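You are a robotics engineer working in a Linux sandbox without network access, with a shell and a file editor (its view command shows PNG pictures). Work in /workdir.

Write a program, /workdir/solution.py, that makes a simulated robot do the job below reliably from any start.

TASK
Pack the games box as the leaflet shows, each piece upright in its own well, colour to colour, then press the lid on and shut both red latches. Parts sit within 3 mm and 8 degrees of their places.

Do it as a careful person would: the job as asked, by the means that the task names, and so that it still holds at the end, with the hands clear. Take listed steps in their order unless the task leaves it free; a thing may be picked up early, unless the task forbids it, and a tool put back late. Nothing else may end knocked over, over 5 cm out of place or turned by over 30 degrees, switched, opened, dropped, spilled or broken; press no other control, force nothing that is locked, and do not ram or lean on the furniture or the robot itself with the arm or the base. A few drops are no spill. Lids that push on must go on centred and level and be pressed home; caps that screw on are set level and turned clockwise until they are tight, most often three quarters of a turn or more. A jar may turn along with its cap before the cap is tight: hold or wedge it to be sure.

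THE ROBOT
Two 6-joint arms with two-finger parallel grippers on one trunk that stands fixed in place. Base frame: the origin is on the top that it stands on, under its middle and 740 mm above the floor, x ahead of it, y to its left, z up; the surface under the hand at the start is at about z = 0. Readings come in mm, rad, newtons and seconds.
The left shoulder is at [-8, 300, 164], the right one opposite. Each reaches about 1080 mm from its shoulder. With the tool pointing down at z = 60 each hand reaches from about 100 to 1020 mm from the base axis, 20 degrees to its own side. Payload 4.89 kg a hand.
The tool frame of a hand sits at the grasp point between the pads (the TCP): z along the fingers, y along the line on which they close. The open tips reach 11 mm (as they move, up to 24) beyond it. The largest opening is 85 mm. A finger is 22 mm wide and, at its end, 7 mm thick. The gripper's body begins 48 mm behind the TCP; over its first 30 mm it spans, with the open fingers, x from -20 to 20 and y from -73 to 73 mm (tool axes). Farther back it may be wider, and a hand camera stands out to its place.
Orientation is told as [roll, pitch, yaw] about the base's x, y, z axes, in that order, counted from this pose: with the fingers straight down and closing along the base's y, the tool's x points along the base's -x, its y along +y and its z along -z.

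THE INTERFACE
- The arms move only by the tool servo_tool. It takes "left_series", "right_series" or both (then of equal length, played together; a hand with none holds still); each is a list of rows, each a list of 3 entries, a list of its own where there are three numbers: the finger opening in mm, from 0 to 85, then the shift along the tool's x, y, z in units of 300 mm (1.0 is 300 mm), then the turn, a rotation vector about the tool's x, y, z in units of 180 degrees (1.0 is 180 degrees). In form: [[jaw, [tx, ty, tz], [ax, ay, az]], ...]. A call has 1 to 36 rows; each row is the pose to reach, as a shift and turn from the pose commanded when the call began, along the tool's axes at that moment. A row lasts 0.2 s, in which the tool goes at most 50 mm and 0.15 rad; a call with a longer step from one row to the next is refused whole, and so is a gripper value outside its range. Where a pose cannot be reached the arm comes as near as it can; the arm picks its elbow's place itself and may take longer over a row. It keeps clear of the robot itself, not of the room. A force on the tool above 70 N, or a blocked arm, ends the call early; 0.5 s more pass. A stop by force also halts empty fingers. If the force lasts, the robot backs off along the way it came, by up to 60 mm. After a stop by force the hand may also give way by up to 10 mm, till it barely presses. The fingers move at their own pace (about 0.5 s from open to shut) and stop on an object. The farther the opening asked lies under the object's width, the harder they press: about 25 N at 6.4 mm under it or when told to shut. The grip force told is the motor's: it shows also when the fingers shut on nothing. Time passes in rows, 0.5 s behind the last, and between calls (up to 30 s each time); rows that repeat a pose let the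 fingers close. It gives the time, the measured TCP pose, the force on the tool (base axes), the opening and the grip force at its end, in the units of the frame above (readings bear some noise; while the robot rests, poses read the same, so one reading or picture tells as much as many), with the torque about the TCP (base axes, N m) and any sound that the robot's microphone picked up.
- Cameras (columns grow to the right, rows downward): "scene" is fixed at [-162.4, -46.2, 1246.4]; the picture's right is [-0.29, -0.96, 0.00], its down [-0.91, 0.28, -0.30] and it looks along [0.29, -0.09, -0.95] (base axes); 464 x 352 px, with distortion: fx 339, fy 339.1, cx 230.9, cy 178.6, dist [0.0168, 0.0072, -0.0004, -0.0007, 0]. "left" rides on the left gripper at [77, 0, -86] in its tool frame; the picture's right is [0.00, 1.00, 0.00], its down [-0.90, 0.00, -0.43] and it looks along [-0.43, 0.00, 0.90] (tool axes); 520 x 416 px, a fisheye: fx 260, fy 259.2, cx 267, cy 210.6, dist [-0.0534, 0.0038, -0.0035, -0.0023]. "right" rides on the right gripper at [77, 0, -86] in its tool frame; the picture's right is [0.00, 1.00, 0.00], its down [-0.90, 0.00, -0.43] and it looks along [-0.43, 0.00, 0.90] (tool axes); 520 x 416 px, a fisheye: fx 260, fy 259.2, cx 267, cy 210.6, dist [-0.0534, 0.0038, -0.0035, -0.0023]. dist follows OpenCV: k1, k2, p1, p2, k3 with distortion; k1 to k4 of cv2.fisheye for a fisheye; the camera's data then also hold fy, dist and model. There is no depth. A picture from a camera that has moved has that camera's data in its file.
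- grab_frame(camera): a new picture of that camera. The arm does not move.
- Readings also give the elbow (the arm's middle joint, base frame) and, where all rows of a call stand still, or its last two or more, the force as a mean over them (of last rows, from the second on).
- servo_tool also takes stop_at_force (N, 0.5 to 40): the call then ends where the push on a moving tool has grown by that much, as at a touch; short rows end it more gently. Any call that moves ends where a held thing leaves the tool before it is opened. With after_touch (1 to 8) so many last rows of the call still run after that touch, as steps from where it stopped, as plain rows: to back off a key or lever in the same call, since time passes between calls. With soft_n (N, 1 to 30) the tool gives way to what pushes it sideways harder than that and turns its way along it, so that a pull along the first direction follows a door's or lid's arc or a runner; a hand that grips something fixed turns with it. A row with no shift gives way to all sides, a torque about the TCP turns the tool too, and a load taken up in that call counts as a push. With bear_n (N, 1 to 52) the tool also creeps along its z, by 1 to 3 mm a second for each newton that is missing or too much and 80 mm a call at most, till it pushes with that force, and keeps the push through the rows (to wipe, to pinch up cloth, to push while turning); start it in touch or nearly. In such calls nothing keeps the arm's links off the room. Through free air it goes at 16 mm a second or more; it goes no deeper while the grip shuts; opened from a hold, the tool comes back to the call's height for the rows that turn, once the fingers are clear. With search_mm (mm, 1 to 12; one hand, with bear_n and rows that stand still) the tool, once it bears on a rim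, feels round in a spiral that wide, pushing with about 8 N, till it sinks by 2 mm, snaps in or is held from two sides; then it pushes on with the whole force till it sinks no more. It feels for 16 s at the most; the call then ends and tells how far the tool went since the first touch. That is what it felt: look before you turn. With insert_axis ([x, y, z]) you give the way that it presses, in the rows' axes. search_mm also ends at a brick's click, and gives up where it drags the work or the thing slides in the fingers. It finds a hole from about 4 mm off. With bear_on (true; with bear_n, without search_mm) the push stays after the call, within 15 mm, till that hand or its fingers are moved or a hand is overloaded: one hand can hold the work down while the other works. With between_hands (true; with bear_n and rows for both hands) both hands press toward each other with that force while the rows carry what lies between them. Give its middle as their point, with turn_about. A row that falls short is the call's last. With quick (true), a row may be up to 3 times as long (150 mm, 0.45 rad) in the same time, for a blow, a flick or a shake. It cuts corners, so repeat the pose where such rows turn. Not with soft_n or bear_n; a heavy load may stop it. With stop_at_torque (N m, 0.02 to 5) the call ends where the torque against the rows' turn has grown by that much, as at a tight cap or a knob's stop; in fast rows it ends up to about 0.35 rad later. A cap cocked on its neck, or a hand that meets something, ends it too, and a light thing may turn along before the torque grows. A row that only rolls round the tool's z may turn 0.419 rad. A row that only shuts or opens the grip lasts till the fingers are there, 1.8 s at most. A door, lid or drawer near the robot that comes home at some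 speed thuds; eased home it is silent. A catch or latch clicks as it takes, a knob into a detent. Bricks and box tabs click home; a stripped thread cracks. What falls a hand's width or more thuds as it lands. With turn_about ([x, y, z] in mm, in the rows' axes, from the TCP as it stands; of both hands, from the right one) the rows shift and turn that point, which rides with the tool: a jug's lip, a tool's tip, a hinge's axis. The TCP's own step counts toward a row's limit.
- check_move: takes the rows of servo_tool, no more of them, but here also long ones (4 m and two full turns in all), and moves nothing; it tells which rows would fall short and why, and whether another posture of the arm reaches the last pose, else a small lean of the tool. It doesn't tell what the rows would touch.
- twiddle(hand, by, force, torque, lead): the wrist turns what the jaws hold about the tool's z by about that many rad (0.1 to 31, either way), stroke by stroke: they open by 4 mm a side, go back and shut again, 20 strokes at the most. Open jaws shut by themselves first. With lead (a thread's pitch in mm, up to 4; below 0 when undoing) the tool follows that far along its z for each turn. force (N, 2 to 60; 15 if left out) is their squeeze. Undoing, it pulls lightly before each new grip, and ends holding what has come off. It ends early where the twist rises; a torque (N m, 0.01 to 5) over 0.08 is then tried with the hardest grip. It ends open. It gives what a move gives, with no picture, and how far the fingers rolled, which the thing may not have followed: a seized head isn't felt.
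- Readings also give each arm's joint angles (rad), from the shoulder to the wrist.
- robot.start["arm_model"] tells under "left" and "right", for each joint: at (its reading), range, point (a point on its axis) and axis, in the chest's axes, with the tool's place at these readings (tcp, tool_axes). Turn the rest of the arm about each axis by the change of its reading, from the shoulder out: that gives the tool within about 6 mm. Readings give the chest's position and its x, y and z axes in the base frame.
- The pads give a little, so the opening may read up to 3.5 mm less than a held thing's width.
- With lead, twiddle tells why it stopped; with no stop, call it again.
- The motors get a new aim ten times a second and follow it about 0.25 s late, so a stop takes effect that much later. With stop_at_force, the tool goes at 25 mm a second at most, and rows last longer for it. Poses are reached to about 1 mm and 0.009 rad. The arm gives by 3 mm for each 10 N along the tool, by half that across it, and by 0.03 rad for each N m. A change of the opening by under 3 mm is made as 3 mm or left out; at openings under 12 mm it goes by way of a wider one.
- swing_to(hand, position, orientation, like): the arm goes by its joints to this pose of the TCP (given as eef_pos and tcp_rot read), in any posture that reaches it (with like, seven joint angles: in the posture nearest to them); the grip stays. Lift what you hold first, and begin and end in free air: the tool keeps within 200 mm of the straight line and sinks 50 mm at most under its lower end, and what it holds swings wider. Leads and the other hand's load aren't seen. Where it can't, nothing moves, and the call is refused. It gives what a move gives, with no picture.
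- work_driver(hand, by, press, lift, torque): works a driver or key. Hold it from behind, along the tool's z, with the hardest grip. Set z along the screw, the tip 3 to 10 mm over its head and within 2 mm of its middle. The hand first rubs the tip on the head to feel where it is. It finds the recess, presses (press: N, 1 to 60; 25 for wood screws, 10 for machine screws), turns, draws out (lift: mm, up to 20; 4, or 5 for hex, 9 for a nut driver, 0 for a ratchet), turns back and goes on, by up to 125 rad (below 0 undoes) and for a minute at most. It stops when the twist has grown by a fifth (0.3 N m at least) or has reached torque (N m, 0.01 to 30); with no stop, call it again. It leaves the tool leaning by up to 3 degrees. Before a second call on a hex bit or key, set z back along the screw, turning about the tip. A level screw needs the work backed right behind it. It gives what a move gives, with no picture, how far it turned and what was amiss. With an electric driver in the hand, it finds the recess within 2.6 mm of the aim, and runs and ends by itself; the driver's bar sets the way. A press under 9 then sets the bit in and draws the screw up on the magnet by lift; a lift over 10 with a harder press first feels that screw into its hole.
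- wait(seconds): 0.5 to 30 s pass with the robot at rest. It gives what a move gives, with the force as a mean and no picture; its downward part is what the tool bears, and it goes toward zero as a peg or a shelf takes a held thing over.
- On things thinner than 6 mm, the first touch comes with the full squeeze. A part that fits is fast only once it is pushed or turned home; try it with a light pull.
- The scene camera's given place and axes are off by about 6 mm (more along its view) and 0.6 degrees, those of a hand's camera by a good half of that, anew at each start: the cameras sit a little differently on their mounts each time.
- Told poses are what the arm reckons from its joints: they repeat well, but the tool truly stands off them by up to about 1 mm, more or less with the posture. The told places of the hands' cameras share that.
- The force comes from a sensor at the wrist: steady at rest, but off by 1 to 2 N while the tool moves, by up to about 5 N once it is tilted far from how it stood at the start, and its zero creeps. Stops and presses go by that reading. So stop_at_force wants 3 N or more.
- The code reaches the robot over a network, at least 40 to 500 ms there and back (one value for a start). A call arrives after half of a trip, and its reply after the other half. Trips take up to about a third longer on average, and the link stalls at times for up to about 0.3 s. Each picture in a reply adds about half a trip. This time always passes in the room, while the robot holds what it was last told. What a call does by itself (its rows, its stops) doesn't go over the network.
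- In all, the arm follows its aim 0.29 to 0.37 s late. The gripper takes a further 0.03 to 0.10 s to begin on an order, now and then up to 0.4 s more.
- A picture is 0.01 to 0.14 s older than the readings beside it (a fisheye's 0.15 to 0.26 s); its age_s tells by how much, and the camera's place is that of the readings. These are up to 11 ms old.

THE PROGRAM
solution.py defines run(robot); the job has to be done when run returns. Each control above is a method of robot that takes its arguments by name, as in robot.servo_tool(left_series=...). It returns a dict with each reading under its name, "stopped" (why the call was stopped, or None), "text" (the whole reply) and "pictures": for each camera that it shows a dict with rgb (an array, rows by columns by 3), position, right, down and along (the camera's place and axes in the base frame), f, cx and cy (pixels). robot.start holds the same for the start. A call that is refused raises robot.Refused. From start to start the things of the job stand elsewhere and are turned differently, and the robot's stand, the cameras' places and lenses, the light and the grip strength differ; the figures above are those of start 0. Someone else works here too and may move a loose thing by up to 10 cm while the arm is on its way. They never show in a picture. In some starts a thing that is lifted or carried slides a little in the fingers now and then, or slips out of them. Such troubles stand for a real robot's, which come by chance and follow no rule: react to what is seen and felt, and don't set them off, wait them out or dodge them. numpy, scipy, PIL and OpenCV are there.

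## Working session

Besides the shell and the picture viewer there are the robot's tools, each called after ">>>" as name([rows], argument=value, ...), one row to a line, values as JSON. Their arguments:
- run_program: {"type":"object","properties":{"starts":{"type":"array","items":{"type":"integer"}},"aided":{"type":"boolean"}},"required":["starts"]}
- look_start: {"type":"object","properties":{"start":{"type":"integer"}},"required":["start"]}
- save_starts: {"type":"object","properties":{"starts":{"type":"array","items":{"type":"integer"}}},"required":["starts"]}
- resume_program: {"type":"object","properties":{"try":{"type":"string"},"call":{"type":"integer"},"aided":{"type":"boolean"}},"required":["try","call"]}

Start 0 reads:
clock: 0.0
left_eef_pos: [560.2, -14.7, 337.8]
left_tcp_rot: [0.0, 0.001, 0.002]
left_wrist_force: [0.0, 0.0, 0.0]
left_ft_torque: [0.0, 0.0, 0.0]
left_width: 85.2
left_gripper_force: 0.0
left_joint angles: [0.511, 0.38, 0.0, 1.134, 1.515, 1.569, 0.513]
left_elbow: [194.1, 336.8, 558.9]
right_eef_pos: [303.2, -774.9, 343.7]
right_tcp_rot: [-0.002, -0.002, 0.002]
right_wrist_force: [0.0, 0.0, 0.0]
right_ft_torque: [0.0, 0.0, 0.0]
right_width: 85.2
right_gripper_force: 0.0
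right_joint angles: [-1.288, -0.199, 0.0, 1.756, 1.56, 1.571, -1.29]
right_elbow: [42.9, -338.0, 580.9]
chest position: [-0.1, -0.3, 164.1]
chest axes: [[1.0, 0.0004, 0.0], [-0.0004, 1.0, 0.0], [0.0, 0.0, 1.0]]
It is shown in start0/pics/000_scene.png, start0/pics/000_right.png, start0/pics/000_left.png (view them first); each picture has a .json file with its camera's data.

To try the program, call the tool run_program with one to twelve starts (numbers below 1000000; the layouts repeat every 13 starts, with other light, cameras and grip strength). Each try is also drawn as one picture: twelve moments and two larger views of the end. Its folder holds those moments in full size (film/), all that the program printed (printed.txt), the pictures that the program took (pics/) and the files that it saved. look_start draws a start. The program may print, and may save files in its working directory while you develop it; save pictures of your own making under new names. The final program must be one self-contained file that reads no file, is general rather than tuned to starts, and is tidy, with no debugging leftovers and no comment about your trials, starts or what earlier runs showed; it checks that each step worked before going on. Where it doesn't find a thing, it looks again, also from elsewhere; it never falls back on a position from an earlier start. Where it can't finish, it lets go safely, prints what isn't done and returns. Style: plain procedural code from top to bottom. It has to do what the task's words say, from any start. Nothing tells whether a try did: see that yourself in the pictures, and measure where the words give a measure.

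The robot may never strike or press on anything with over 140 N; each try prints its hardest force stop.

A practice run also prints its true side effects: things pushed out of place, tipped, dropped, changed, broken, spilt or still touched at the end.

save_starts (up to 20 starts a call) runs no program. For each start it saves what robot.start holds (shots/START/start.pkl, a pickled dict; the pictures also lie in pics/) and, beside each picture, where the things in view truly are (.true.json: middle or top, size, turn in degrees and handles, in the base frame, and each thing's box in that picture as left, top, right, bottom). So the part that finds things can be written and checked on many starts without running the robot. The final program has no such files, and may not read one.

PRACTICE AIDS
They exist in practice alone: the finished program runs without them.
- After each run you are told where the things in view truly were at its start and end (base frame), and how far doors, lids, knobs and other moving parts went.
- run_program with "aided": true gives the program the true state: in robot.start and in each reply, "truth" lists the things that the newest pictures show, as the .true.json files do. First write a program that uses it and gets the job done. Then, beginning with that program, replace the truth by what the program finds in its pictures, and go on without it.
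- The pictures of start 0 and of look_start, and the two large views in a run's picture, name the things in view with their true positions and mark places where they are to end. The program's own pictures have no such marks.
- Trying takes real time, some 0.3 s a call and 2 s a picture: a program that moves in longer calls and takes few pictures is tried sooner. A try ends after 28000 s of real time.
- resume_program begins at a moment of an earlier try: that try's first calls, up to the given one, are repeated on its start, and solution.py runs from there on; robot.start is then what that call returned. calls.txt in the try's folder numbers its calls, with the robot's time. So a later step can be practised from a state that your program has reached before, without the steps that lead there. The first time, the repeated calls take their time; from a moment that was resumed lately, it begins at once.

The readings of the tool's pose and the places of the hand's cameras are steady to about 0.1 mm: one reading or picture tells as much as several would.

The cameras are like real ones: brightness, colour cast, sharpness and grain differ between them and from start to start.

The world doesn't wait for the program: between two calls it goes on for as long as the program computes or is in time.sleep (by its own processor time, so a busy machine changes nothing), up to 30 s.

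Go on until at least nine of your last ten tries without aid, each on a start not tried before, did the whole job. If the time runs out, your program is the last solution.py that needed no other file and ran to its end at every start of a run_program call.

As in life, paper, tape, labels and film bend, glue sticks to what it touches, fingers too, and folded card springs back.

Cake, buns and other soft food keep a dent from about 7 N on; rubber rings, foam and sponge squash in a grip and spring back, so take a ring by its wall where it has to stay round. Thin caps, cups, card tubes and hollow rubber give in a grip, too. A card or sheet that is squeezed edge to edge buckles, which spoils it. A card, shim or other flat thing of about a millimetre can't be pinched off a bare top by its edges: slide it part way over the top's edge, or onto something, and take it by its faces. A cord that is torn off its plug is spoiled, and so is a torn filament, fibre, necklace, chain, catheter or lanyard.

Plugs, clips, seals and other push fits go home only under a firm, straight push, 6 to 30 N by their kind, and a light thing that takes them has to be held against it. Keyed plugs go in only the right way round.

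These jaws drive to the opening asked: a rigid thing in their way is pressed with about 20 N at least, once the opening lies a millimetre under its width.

```bash
cd /workdir; ls -laR . | head -50; cat start0/pics/*.json; nproc; free -g; python3 -c "import cv2, scipy, numpy; print(cv2.__version__, scipy.__version__, numpy.__version__)"
```

```text
.:
total 16
drwxr-xr-x  4 agent agent 4096 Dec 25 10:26 .
drwxr-xr-x 22 root  root  4096 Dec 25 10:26 ..
drwxr-xr-x  2 agent agent 4096 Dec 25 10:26 pics
drwxr-xr-x  3 agent agent 4096 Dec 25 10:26 start0

./pics:
total 8
drwxr-xr-x 2 agent agent 4096 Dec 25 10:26 .
drwxr-xr-x 4 agent agent 4096 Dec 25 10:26 ..

./start0:
total 12
drwxr-xr-x 3 agent agent 4096 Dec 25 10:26 .
drwxr-xr-x 4 agent agent 4096 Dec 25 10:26 ..
drwxr-xr-x 2 agent agent 4096 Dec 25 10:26 pics

./start0/pics:
total 888
drwxr-xr-x 2 agent agent   4096 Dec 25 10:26 .
drwxr-xr-x 3 agent agent   4096 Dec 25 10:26 ..
-rw-r--r-- 1 agent agent    269 Jan  1  1970 000_left.json
-rw-r--r-- 1 agent agent 295023 Jan  1  1970 000_left.png
-rw-r--r-- 1 agent agent    272 Jan  1  1970 000_right.json
-rw-r--r-- 1 agent agent 317869 Jan  1  1970 000_right.png
-rw-r--r-- 1 agent agent    274 Jan  1  1970 000_scene.json
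-rw-r--r-- 1 agent agent 266938 Jan  1  1970 000_scene.png
{"position": [482.7, -14.4, 423.7], "right": [-0.003, 1.0, 0.0002], "down": [0.9036, 0.0026, 0.4285], "along": [0.4285, 0.0015, -0.9036], "f": 260.0, "cx": 267.0, "cy": 210.6, "fy": 259.2, "dist": [-0.0534, 0.0038, -0.0035, -0.0023], "model": "fisheye", "age_s": 0.179}{"position": [225.4, -774.7, 430.2], "right": [-0.0031, 1.0, -0.0009], "down": [0.9025, 0.0032, 0.4308], "along": [0.4308, 0.0006, -0.9025], "f": 260.0, "cx": 267.0, "cy": 210.6, "fy": 259.2, "dist": [-0.0534, 0.0038, -0.0035, -0.0023], "model": "fisheye", "age_s": 0.194}{"position": [-162.4, -46.2, 1246.4], "right": [-0.2925, -0.9563, 0.0], "down": [-0.912, 0.279, -0.3007], "along": [0.2876, -0.088, -0.9537], "f": 339.0, "cx": 230.9, "cy": 178.6, "fy": 339.1, "dist": [0.0168, 0.0072, -0.0004, -0.0007, 0], "model": "radial", "age_s": 0.141}2
               total        used        free      shared  buff/cache   available
Mem:               3           0           3           0           0           3
Swap:              0           0           0
4.12.0 1.16.1 2.3.5
```

View /workdir/start0/pics/000_scene.png

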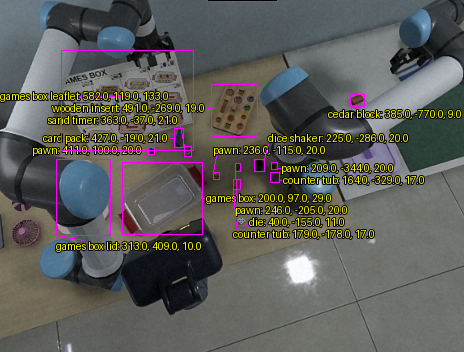

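View /workdir/start0/pics/000_left.png

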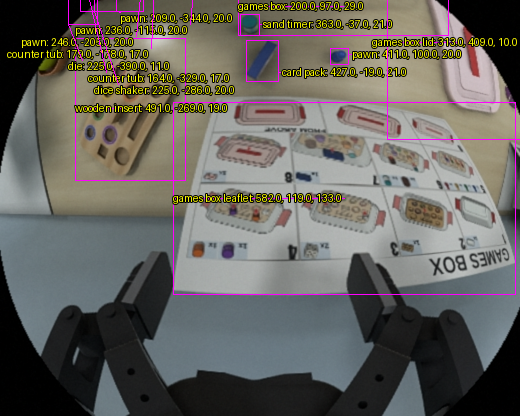

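View /workdir/start0/pics/000_right.png

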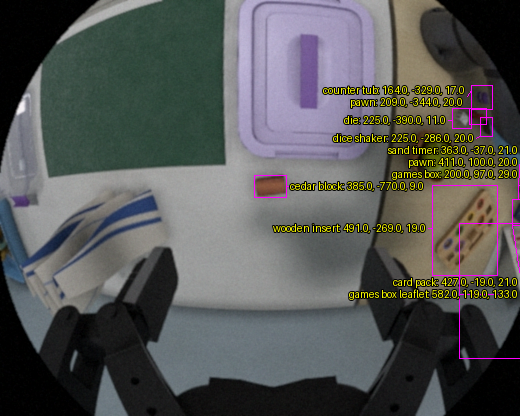

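>>> save_starts(starts=[0,1,2,3,4,5,6,7,8,9,10,11,12])

```text
shots/0: start.pkl, pics/000_scene.true.json, pics/000_right.true.json, pics/000_left.true.json
shots/1: start.pkl, pics/000_scene.true.json, pics/000_right.true.json, pics/000_left.true.json
shots/2: start.pkl, pics/000_scene.true.json, pics/000_right.true.json, pics/000_left.true.json
shots/3: start.pkl, pics/000_scene.true.json, pics/000_right.true.json, pics/000_left.true.json
shots/4: start.pkl, pics/000_scene.true.json, pics/000_right.true.json, pics/000_left.true.json
shots/5: start.pkl, pics/000_scene.true.json, pics/000_right.true.json, pics/000_left.true.json
shots/6: start.pkl, pics/000_scene.true.json, pics/000_right.true.json, pics/000_left.true.json
shots/7: start.pkl, pics/000_scene.true.json, pics/000_right.true.json, pics/000_left.true.json
shots/8: start.pkl, pics/000_scene.true.json, pics/000_right.true.json, pics/000_left.true.json
shots/9: start.pkl, pics/000_scene.true.json, pics/000_right.true.json, pics/000_left.true.json
shots/10: start.pkl, pics/000_scene.true.json, pics/000_right.true.json, pics/000_left.true.json
shots/11: start.pkl, pics/000_scene.true.json, pics/000_right.true.json, pics/000_left.true.json
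shots/12: start.pkl, pics/000_scene.true.json, pics/000_right.true.json, pics/000_left.true.json
```

```bash
cd /workdir; ls -R shots/0; cat shots/0/pics/000_scene.true.json; echo; python3 -c "
import pickle
s=pickle.load(open('shots/0/start.pkl','rb'))
for k,v in s.items():
    if k=='pictures':
        for c,p in v.items(): print(c,{a:(b if a!='rgb' else b.shape) for a,b in p.items()})
    else: print(k,v)
"
```

```text
shots/0:
pics
start.pkl

shots/0/pics:
000_left.json
000_left.png
000_left.true.json
000_right.json
000_right.png
000_right.true.json
000_scene.json
000_scene.png
000_scene.true.json
{"time_s": 0.0, "things": [{"name": "games box", "centre": [200.0, 97.0, 29.0], "size": [260.0, 184.0, 58.0], "yaw": 108.0, "tilt": 0, "foot_top_z": [0.0, 58.0], "box": [122, 162, 202, 234]}, {"name": "wooden insert", "centre": [491.0, -269.0, 19.0], "size": [209.0, 140.0, 38.0], "yaw": -37.0, "tilt": 0, "foot_top_z": [0.0, 38.0], "box": [211, 84, 257, 136]}, {"name": "pawn", "centre": [209.0, -344.0, 20.0], "size": [20.0, 20.0, 41.0], "yaw": -93.0, "tilt": 0, "foot_top_z": [0.0, 41.0], "box": [271, 162, 277, 169]}, {"name": "pawn", "centre": [236.0, -115.0, 20.0], "size": [20.0, 20.0, 41.0], "yaw": -90.0, "tilt": 0, "foot_top_z": [0.0, 41.0], "box": [213, 172, 219, 179]}, {"name": "pawn", "centre": [246.0, -205.0, 20.0], "size": [20.0, 20.0, 41.0], "yaw": 142.0, "tilt": 0, "foot_top_z": [0.0, 41.0], "box": [235, 163, 240, 171]}, {"name": "pawn", "centre": [411.0, 100.0, 20.0], "size": [20.0, 20.0, 41.0], "yaw": -169.0, "tilt": 0, "foot_top_z": [0.0, 41.0], "box": [148, 147, 154, 154]}, {"name": "die", "centre": [40.0, -155.0, 11.0], "size": [22.0, 22.0, 22.0], "yaw": 27.0, "tilt": 0, "foot_top_z": [0.0, 22.0], "box": [237, 217, 245, 225]}, {"name": "counter tub", "centre":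 [179.0, -178.0, 17.0], "size": [27.0, 27.0, 34.0], "yaw": -19.0, "tilt": 0, "foot_top_z": [0.0, 34.0], "box": [233, 179, 240, 189]}, {"name": "die", "centre": [225.0, -390.0, 11.0], "size": [22.0, 22.0, 22.0], "yaw": -116.0, "tilt": 0, "foot_top_z": [0.0, 22.0]}, {"name": "counter tub", "centre": [164.0, -329.0, 17.0], "size": [27.0, 27.0, 34.0], "yaw": -20.0, "tilt": 0, "foot_top_z": [0.0, 34.0], "box": [270, 172, 279, 182]}, {"name": "sand timer", "centre": [363.0, -37.0, 21.0], "size": [24.0, 24.0, 42.0], "yaw": 81.0, "tilt": 0, "foot_top_z": [0.0, 42.0], "box": [184, 146, 191, 156]}, {"name": "card pack", "centre": [427.0, -19.0, 21.0], "size": [62.0, 16.0, 42.0], "yaw": 151.0, "tilt": 0, "foot_top_z": [0.0, 42.0], "box": [174, 128, 183, 147]}, {"name": "dice shaker", "centre": [225.0, -286.0, 20.0], "size": [34.0, 34.0, 40.0], "yaw": -5.0, "tilt": 0, "foot_top_z": [0.0, 40.0], "box": [254, 159, 264, 171]}, {"name": "games box lid", "centre": [313.0, 409.0, 10.0], "size": [268.0, 192.0, 19.0], "yaw": -172.0, "tilt": 0, "foot_top_z": [0.0, 19.0], "box": [56, 159, 110, 235]}, {"name": "games box leaflet", "centre": [582.0, 119.0, 133.0], "size": [420.0, 193.0, 265.0], "yaw": -90.0, "tilt": 0, "foot_top_z": [0.0, 265.0], "box": [61, 50, 193, 150]}, {"name": "cedar block", "centre": [385.0, -770.0, 9.0], "size": [50.0, 30.0, 18.0], "yaw": 98.0, "tilt": 0, "foot_top_z": [0.0, 18.0], "box": [350, 94, 364, 106]}]}
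stopped None
text clock: 0.0
left_eef_pos: [560.2, -14.7, 337.8]
left_tcp_rot: [0.0, 0.001, 0.002]
left_wrist_force: [0.0, 0.0, 0.0]
left_ft_torque: [0.0, 0.0, 0.0]
left_width: 85.2
left_gripper_force: 0.0
left_joint angles: [0.511, 0.38, 0.0, 1.134, 1.515, 1.569, 0.513]
left_elbow: [194.1, 336.8, 558.9]
right_eef_pos: [303.2, -774.9, 343.7]
right_tcp_rot: [-0.002, -0.002, 0.002]
right_wrist_force: [0.0, 0.0, 0.0]
right_ft_torque: [0.0, 0.0, 0.0]
right_width: 85.2
right_gripper_force: 0.0
right_joint angles: [-1.288, -0.199, 0.0, 1.756, 1.56, 1.571, -1.29]
right_elbow: [42.9, -338.0, 580.9]
chest position: [-0.1, -0.3, 164.1]
chest axes: [[1.0, 0.0004, 0.0], [-0.0004, 1.0, 0.0], [0.0, 0.0, 1.0]]
clock 0.0
left_eef_pos [560.2, -14.7, 337.8]
left_tcp_rot [0.0, 0.001, 0.002]
left_wrist_force [0.0, 0.0, 0.0]
left_ft_torque [0.0, 0.0, 0.0]
left_width 85.2
left_gripper_force 0.0
left_joint angles [0.511, 0.38, 0.0, 1.134, 1.515, 1.569, 0.513]
left_elbow [194.1, 336.8, 558.9]
right_eef_pos [303.2, -774.9, 343.7]
right_tcp_rot [-0.002, -0.002, 0.002]
right_wrist_force [0.0, 0.0, 0.0]
right_ft_torque [0.0, 0.0, 0.0]
right_width 85.2
right_gripper_force 0.0
right_joint angles [-1.288, -0.199, 0.0, 1.756, 1.56, 1.571, -1.29]
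right_elbow [42.9, -338.0, 580.9]
chest position [-0.1, -0.3, 164.1]
chest axes [[1.0, 0.0004, 0.0], [-0.0004, 1.0, 0.0], [0.0, 0.0, 1.0]]
scene {'position': array([-162.4,  -46.2, 1246.4]), 'right': array([-0.2925, -0.9563,  0.    ]), 'down': array([-0.912 ,  0.279 , -0.3007]), 'along': array([ 0.2876, -0.088 , -0.9537]), 'f': 339.0, 'cx': 230.9, 'cy': 178.6, 'fy': 339.1, 'dist': array([ 0.0168,  0.0072, -0.0004, -0.0007,  0.    ]), 'model': 'radial', 'age_s': 0.141, 'rgb': (352, 464, 3)}
right {'position': array([ 225.4, -774.7,  430.2]), 'right': array([-3.1e-03,  1.0e+00, -9.0e-04]), 'down': array([0.9025, 0.0032, 0.4308]), 'along': array([ 4.308e-01,  6.000e-04, -9.025e-01]), 'f': 260.0, 'cx': 267.0, 'cy': 210.6, 'fy': 259.2, 'dist': array([-0.0534,  0.0038, -0.0035, -0.0023]), 'model': 'fisheye', 'age_s': 0.194, 'rgb': (416, 520, 3)}
left {'position': array([482.7, -14.4, 423.7]), 'right': array([-3.e-03,  1.e+00,  2.e-04]), 'down': array([0.9036, 0.0026, 0.4285]), 'along': array([ 0.4285,  0.0015, -0.9036]), 'f': 260.0, 'cx': 267.0, 'cy': 210.6, 'fy': 259.2, 'dist': array([-0.0534,  0.0038, -0.0035, -0.0023]), 'model': 'fisheye', 'age_s': 0.179, 'rgb': (416, 520, 3)}
arm_model {'left': {'at': [0.51173, 0.38101, 0.0, 1.13499, 1.5146, 1.56957, 0.51348], 'range': [[-2.96706, 2.96706], [-1.65806, 1.95477], [0.0, 0.0], [0.03491, 2.86234], [-1.15192, 4.76475], [-2.96706, 2.96706], [-3.05433, 3.05433]], 'point': [[60.0, 420.0, 0.0], [-7.6, 299.7, 0.0], [-7.6, 299.7, 0.0], [194.4, 336.5, 394.5], [535.6, 144.8, 416.0], [473.4, 34.1, 416.0], [560.4, -15.0, 315.9]], 'axis': [[0.0, 0.0, -1.0], [0.4898, 0.8719, 0.0], [0.0, 0.0, 0.0], [0.4898, 0.8719, 0.0], [-0.4898, -0.8719, 0.0], [0.8719, -0.4898, -0.0014], [0.0018, 0.0004, 1.0]], 'slides': [False, False, False, False, False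, False, False], 'tcp': [560.2, -15.0, 173.8], 'tool_axes': [[-1.0, -0.0017, 0.0018], [-0.0017, 1.0, -0.0004], [-0.0018, -0.0004, -1.0]]}, 'right': {'at': [-1.28805, -0.19827, 0.0, 1.75598, 1.55945, 1.57027, -1.28962], 'range': [[-2.96706, 2.96706], [-1.65806, 1.95477], [0.0, 0.0], [0.03491, 2.86234], [-1.15192, 4.76475], [-2.96706, 2.96706], [-3.05433, 3.05433]], 'point': [[60.0, -420.0, 0.0], [192.5, -381.5, 0.0], [192.5, -381.5, 0.0], [43.4, -337.6, 416.7], [152.7, -714.0, 421.8], [274.7, -678.6, 421.8], [302.7, -774.8, 322.0]], 'axis': [[0.0, 0.0, 1.0], [0.9603, 0.2791, 0.0], [0.0, 0.0, 0.0], [0.9603, 0.2791, 0.0], [-0.9603, -0.2791, 0.0], [-0.2791, 0.9603, -0.0018], [0.001, -0.0016, -1.0]], 'slides': [False, False, False, False, False, False, False], 'tcp': [302.8, -775.0, 180.0], 'tool_axes': [[-1.0, -0.0017, -0.001], [-0.0017, 1.0, -0.0016], [0.001, -0.0016, -1.0]]}}
```

```bash
cd /workdir; python3 -c "
import json,pickle
for s in range(13):
    st=pickle.load(open(f'shots/{s}/start.pkl','rb'))
    print('== start',s, 'L',st['left_eef_pos'],st['left_tcp_rot'],'R',st['right_eef_pos'],st['right_tcp_rot'],'chest',st['chest position'], 'scene',st['scene']['position'],st['scene']['along'],st['scene']['f'],st['scene']['rgb'].shape, st['left']['f'], st['left']['rgb'].shape)
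    seen={}
    for c in ['scene','left','right']:
        for t in json.load(open(f'shots/{s}/pics/000_{c}.true.json'))['things']:
            seen[(t['name'],tuple(t['centre']))]=t
    for k,t in sorted(seen.items()):
        print('  ',t['name'],t['centre'],t['size'],t['yaw'],t['tilt'],t['foot_top_z'],{a:b for a,b in t.items() if a not in ('name','centre','size','yaw','tilt','foot_top_z','box')} or '')
"
python3 -c "
from PIL import Image
ims=[Image.open(f'/workdir/shots/{s}/pics/000_scene.png') for s in range(13)]
import os
os.makedirs('/workdir/v',exist_ok=True)
for j in range(0,13,4):
    W=Image.new('RGB',(464*4,352*4))
    for i,im in enumerate(ims[j:j+4]):
        W.paste(im.resize((928,704),Image.LANCZOS),((i%2)*928,(i//2)*704))
    W.save(f'/workdir/v/sc{j}.png')
"
```

```text
Traceback (most recent call last):
  File "<string>", line 5, in <module>
    print('== start',s, 'L',st['left_eef_pos'],st['left_tcp_rot'],'R',st['right_eef_pos'],st['right_tcp_rot'],'chest',st['chest position'], 'scene',st['scene']['position'],st['scene']['along'],st['scene']['f'],st['scene']['rgb'].shape, st['left']['f'], st['left']['rgb'].shape)
                                                                                                                                                    ~~^^^^^^^^^
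KeyError: 'scene'
```

View /workdir/v/sc0.png

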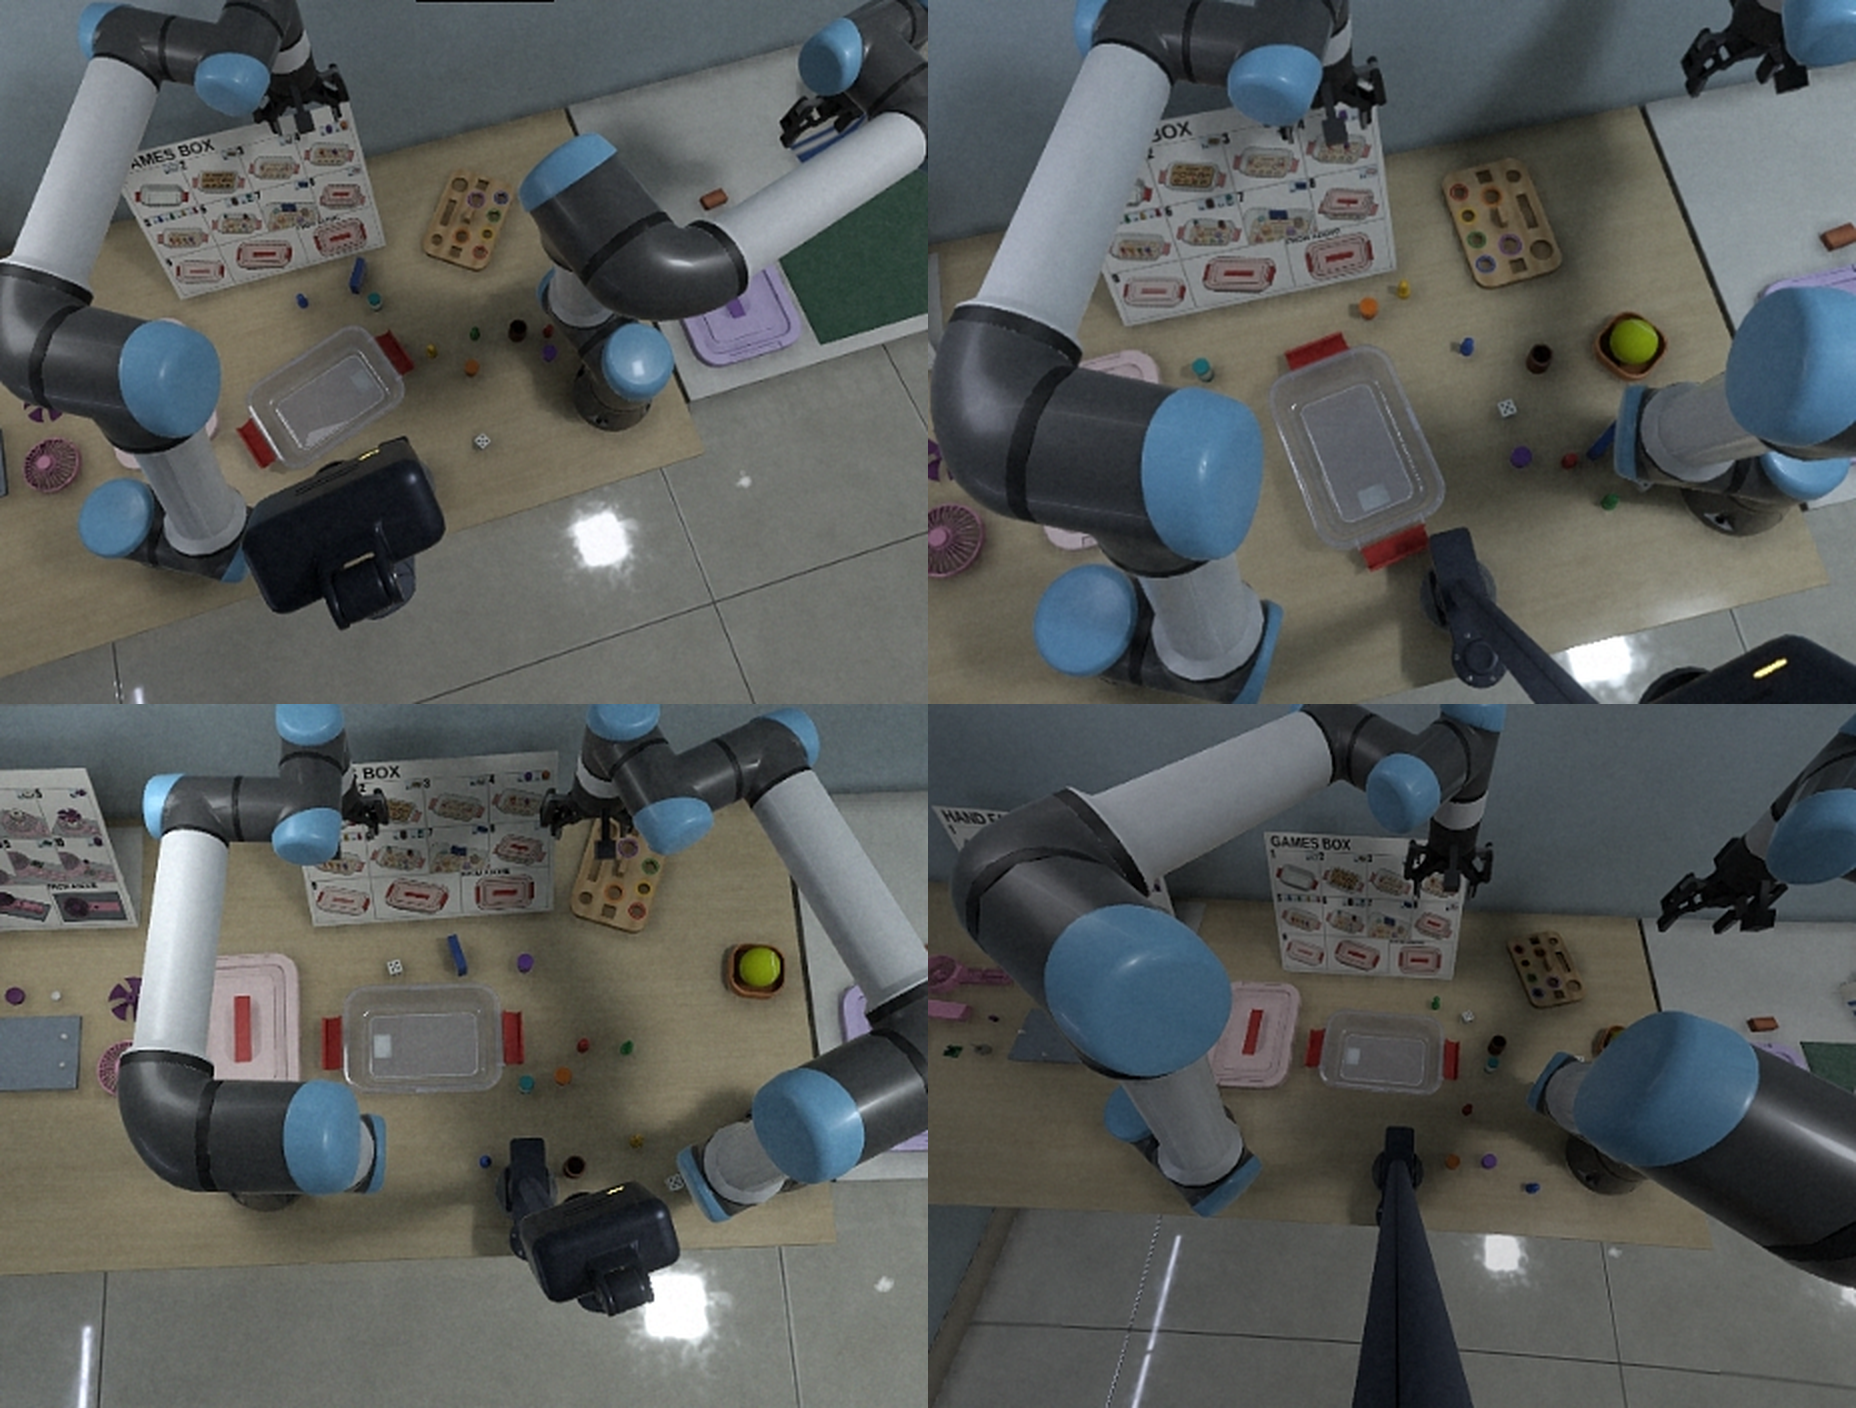

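```bash
cd /workdir; python3 -c "
import json,pickle
for s in range(13):
    st=pickle.load(open(f'shots/{s}/start.pkl','rb'))
    P=st['pictures']
    print('== start',s, 'L',st['left_eef_pos'],st['left_tcp_rot'],'R',st['right_eef_pos'],st['right_tcp_rot'],'chest',st['chest position'], 'scene',P['scene']['position'],P['scene']['along'],P['scene']['f'],P['scene']['rgb'].shape, P['left']['f'], P['left']['rgb'].shape, st['arm_model']['left']['point'][0],st['arm_model']['right']['point'][0])
    seen={}
    for c in ['scene','left','right']:
        for t in json.load(open(f'shots/{s}/pics/000_{c}.true.json'))['things']:
            seen[(t['name'],tuple(t['centre']))]=t
    print('  '+'; '.join(f\"{t['name']} {[int(x) for x in t['centre']]} {int(t['yaw'])}\"+(' %s'%[int(x) for x in t['size']] if s<2 else '')+(' tilt %s'%t['tilt'] if t['tilt'] else '') for k,t in sorted(seen.items())))
"

```

```text
== start 0 L [560.2, -14.7, 337.8] [0.0, 0.001, 0.002] R [303.2, -774.9, 343.7] [-0.002, -0.002, 0.002] chest [-0.1, -0.3, 164.1] scene [-162.4  -46.2 1246.4] [ 0.2876 -0.088  -0.9537] 339.0 (352, 464, 3) 260.0 (416, 520, 3) [60.0, 420.0, 0.0] [60.0, -420.0, 0.0]
  card pack [427, -19, 21] 151 [62, 16, 42]; cedar block [385, -770, 9] 98 [50, 30, 18]; counter tub [164, -329, 17] -20 [27, 27, 34]; counter tub [179, -178, 17] -19 [27, 27, 34]; dice shaker [225, -286, 20] -5 [34, 34, 40]; die [40, -155, 11] 27 [22, 22, 22]; die [225, -390, 11] -116 [22, 22, 22]; games box [200, 97, 29] 108 [260, 184, 58]; games box leaflet [582, 119, 133] -90 [420, 193, 265]; games box lid [313, 409, 10] -172 [268, 192, 19]; pawn [209, -344, 20] -93 [20, 20, 41]; pawn [236, -115, 20] -90 [20, 20, 41]; pawn [246, -205, 20] 142 [20, 20, 41]; pawn [411, 100, 20] -169 [20, 20, 41]; sand timer [363, -37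, 21] 81 [24, 24, 42]; wooden insert [491, -269, 19] -37 [209, 140, 38]
== start 1 L [560.1, 42.9, 303.8] [0.0, -0.002, 0.002] R [508.1, -461.6, 306.9] [0.0, -0.002, -0.002] chest [-0.1, 0.1, 163.8] scene [ -65.8  112.3 1167.7] [ 0.335  -0.0755 -0.9392] 414.8 (352, 464, 3) 260.0 (416, 520, 3) [60.0, 420.0, 0.0] [60.0, -420.0, 0.0]Traceback (most recent call last):
  File "<string>", line 11, in <module>
    print('  '+'; '.join(f"{t['name']} {[int(x) for x in t['centre']]} {int(t['yaw'])}"+(' %s'%[int(x) for x in t['size']] if s<2 else '')+(' tilt %s'%t['tilt'] if t['tilt'] else '') for k,t in sorted(seen.items())))
               ~~~~~~~~~^^^^^^^^^^^^^^^^^^^^^^^^^^^^^^^^^^^^^^^^^^^^^^^^^^^^^^^^^^^^^^^^^^^^^^^^^^^^^^^^^^^^^^^^^^^^^^^^^^^^^^^^^^^^^^^^^^^^^^^^^^^^^^^^^^^^^^^^^^^^^^^^^^^^^^^^^^^^^^^^^^^^^^^^^^^^^^^^^^^^^^^^^^^^^^^
  File "<string>", line 11, in <genexpr>
    print('  '+'; '.join(f"{t['name']} {[int(x) for x in t['centre']]} {int(t['yaw'])}"+(' %s'%[int(x) for x in t['size']] if s<2 else '')+(' tilt %s'%t['tilt'] if t['tilt'] else '') for k,t in sorted(seen.items())))
                                                                            ~^^^^^^^
KeyError: 'yaw'
```

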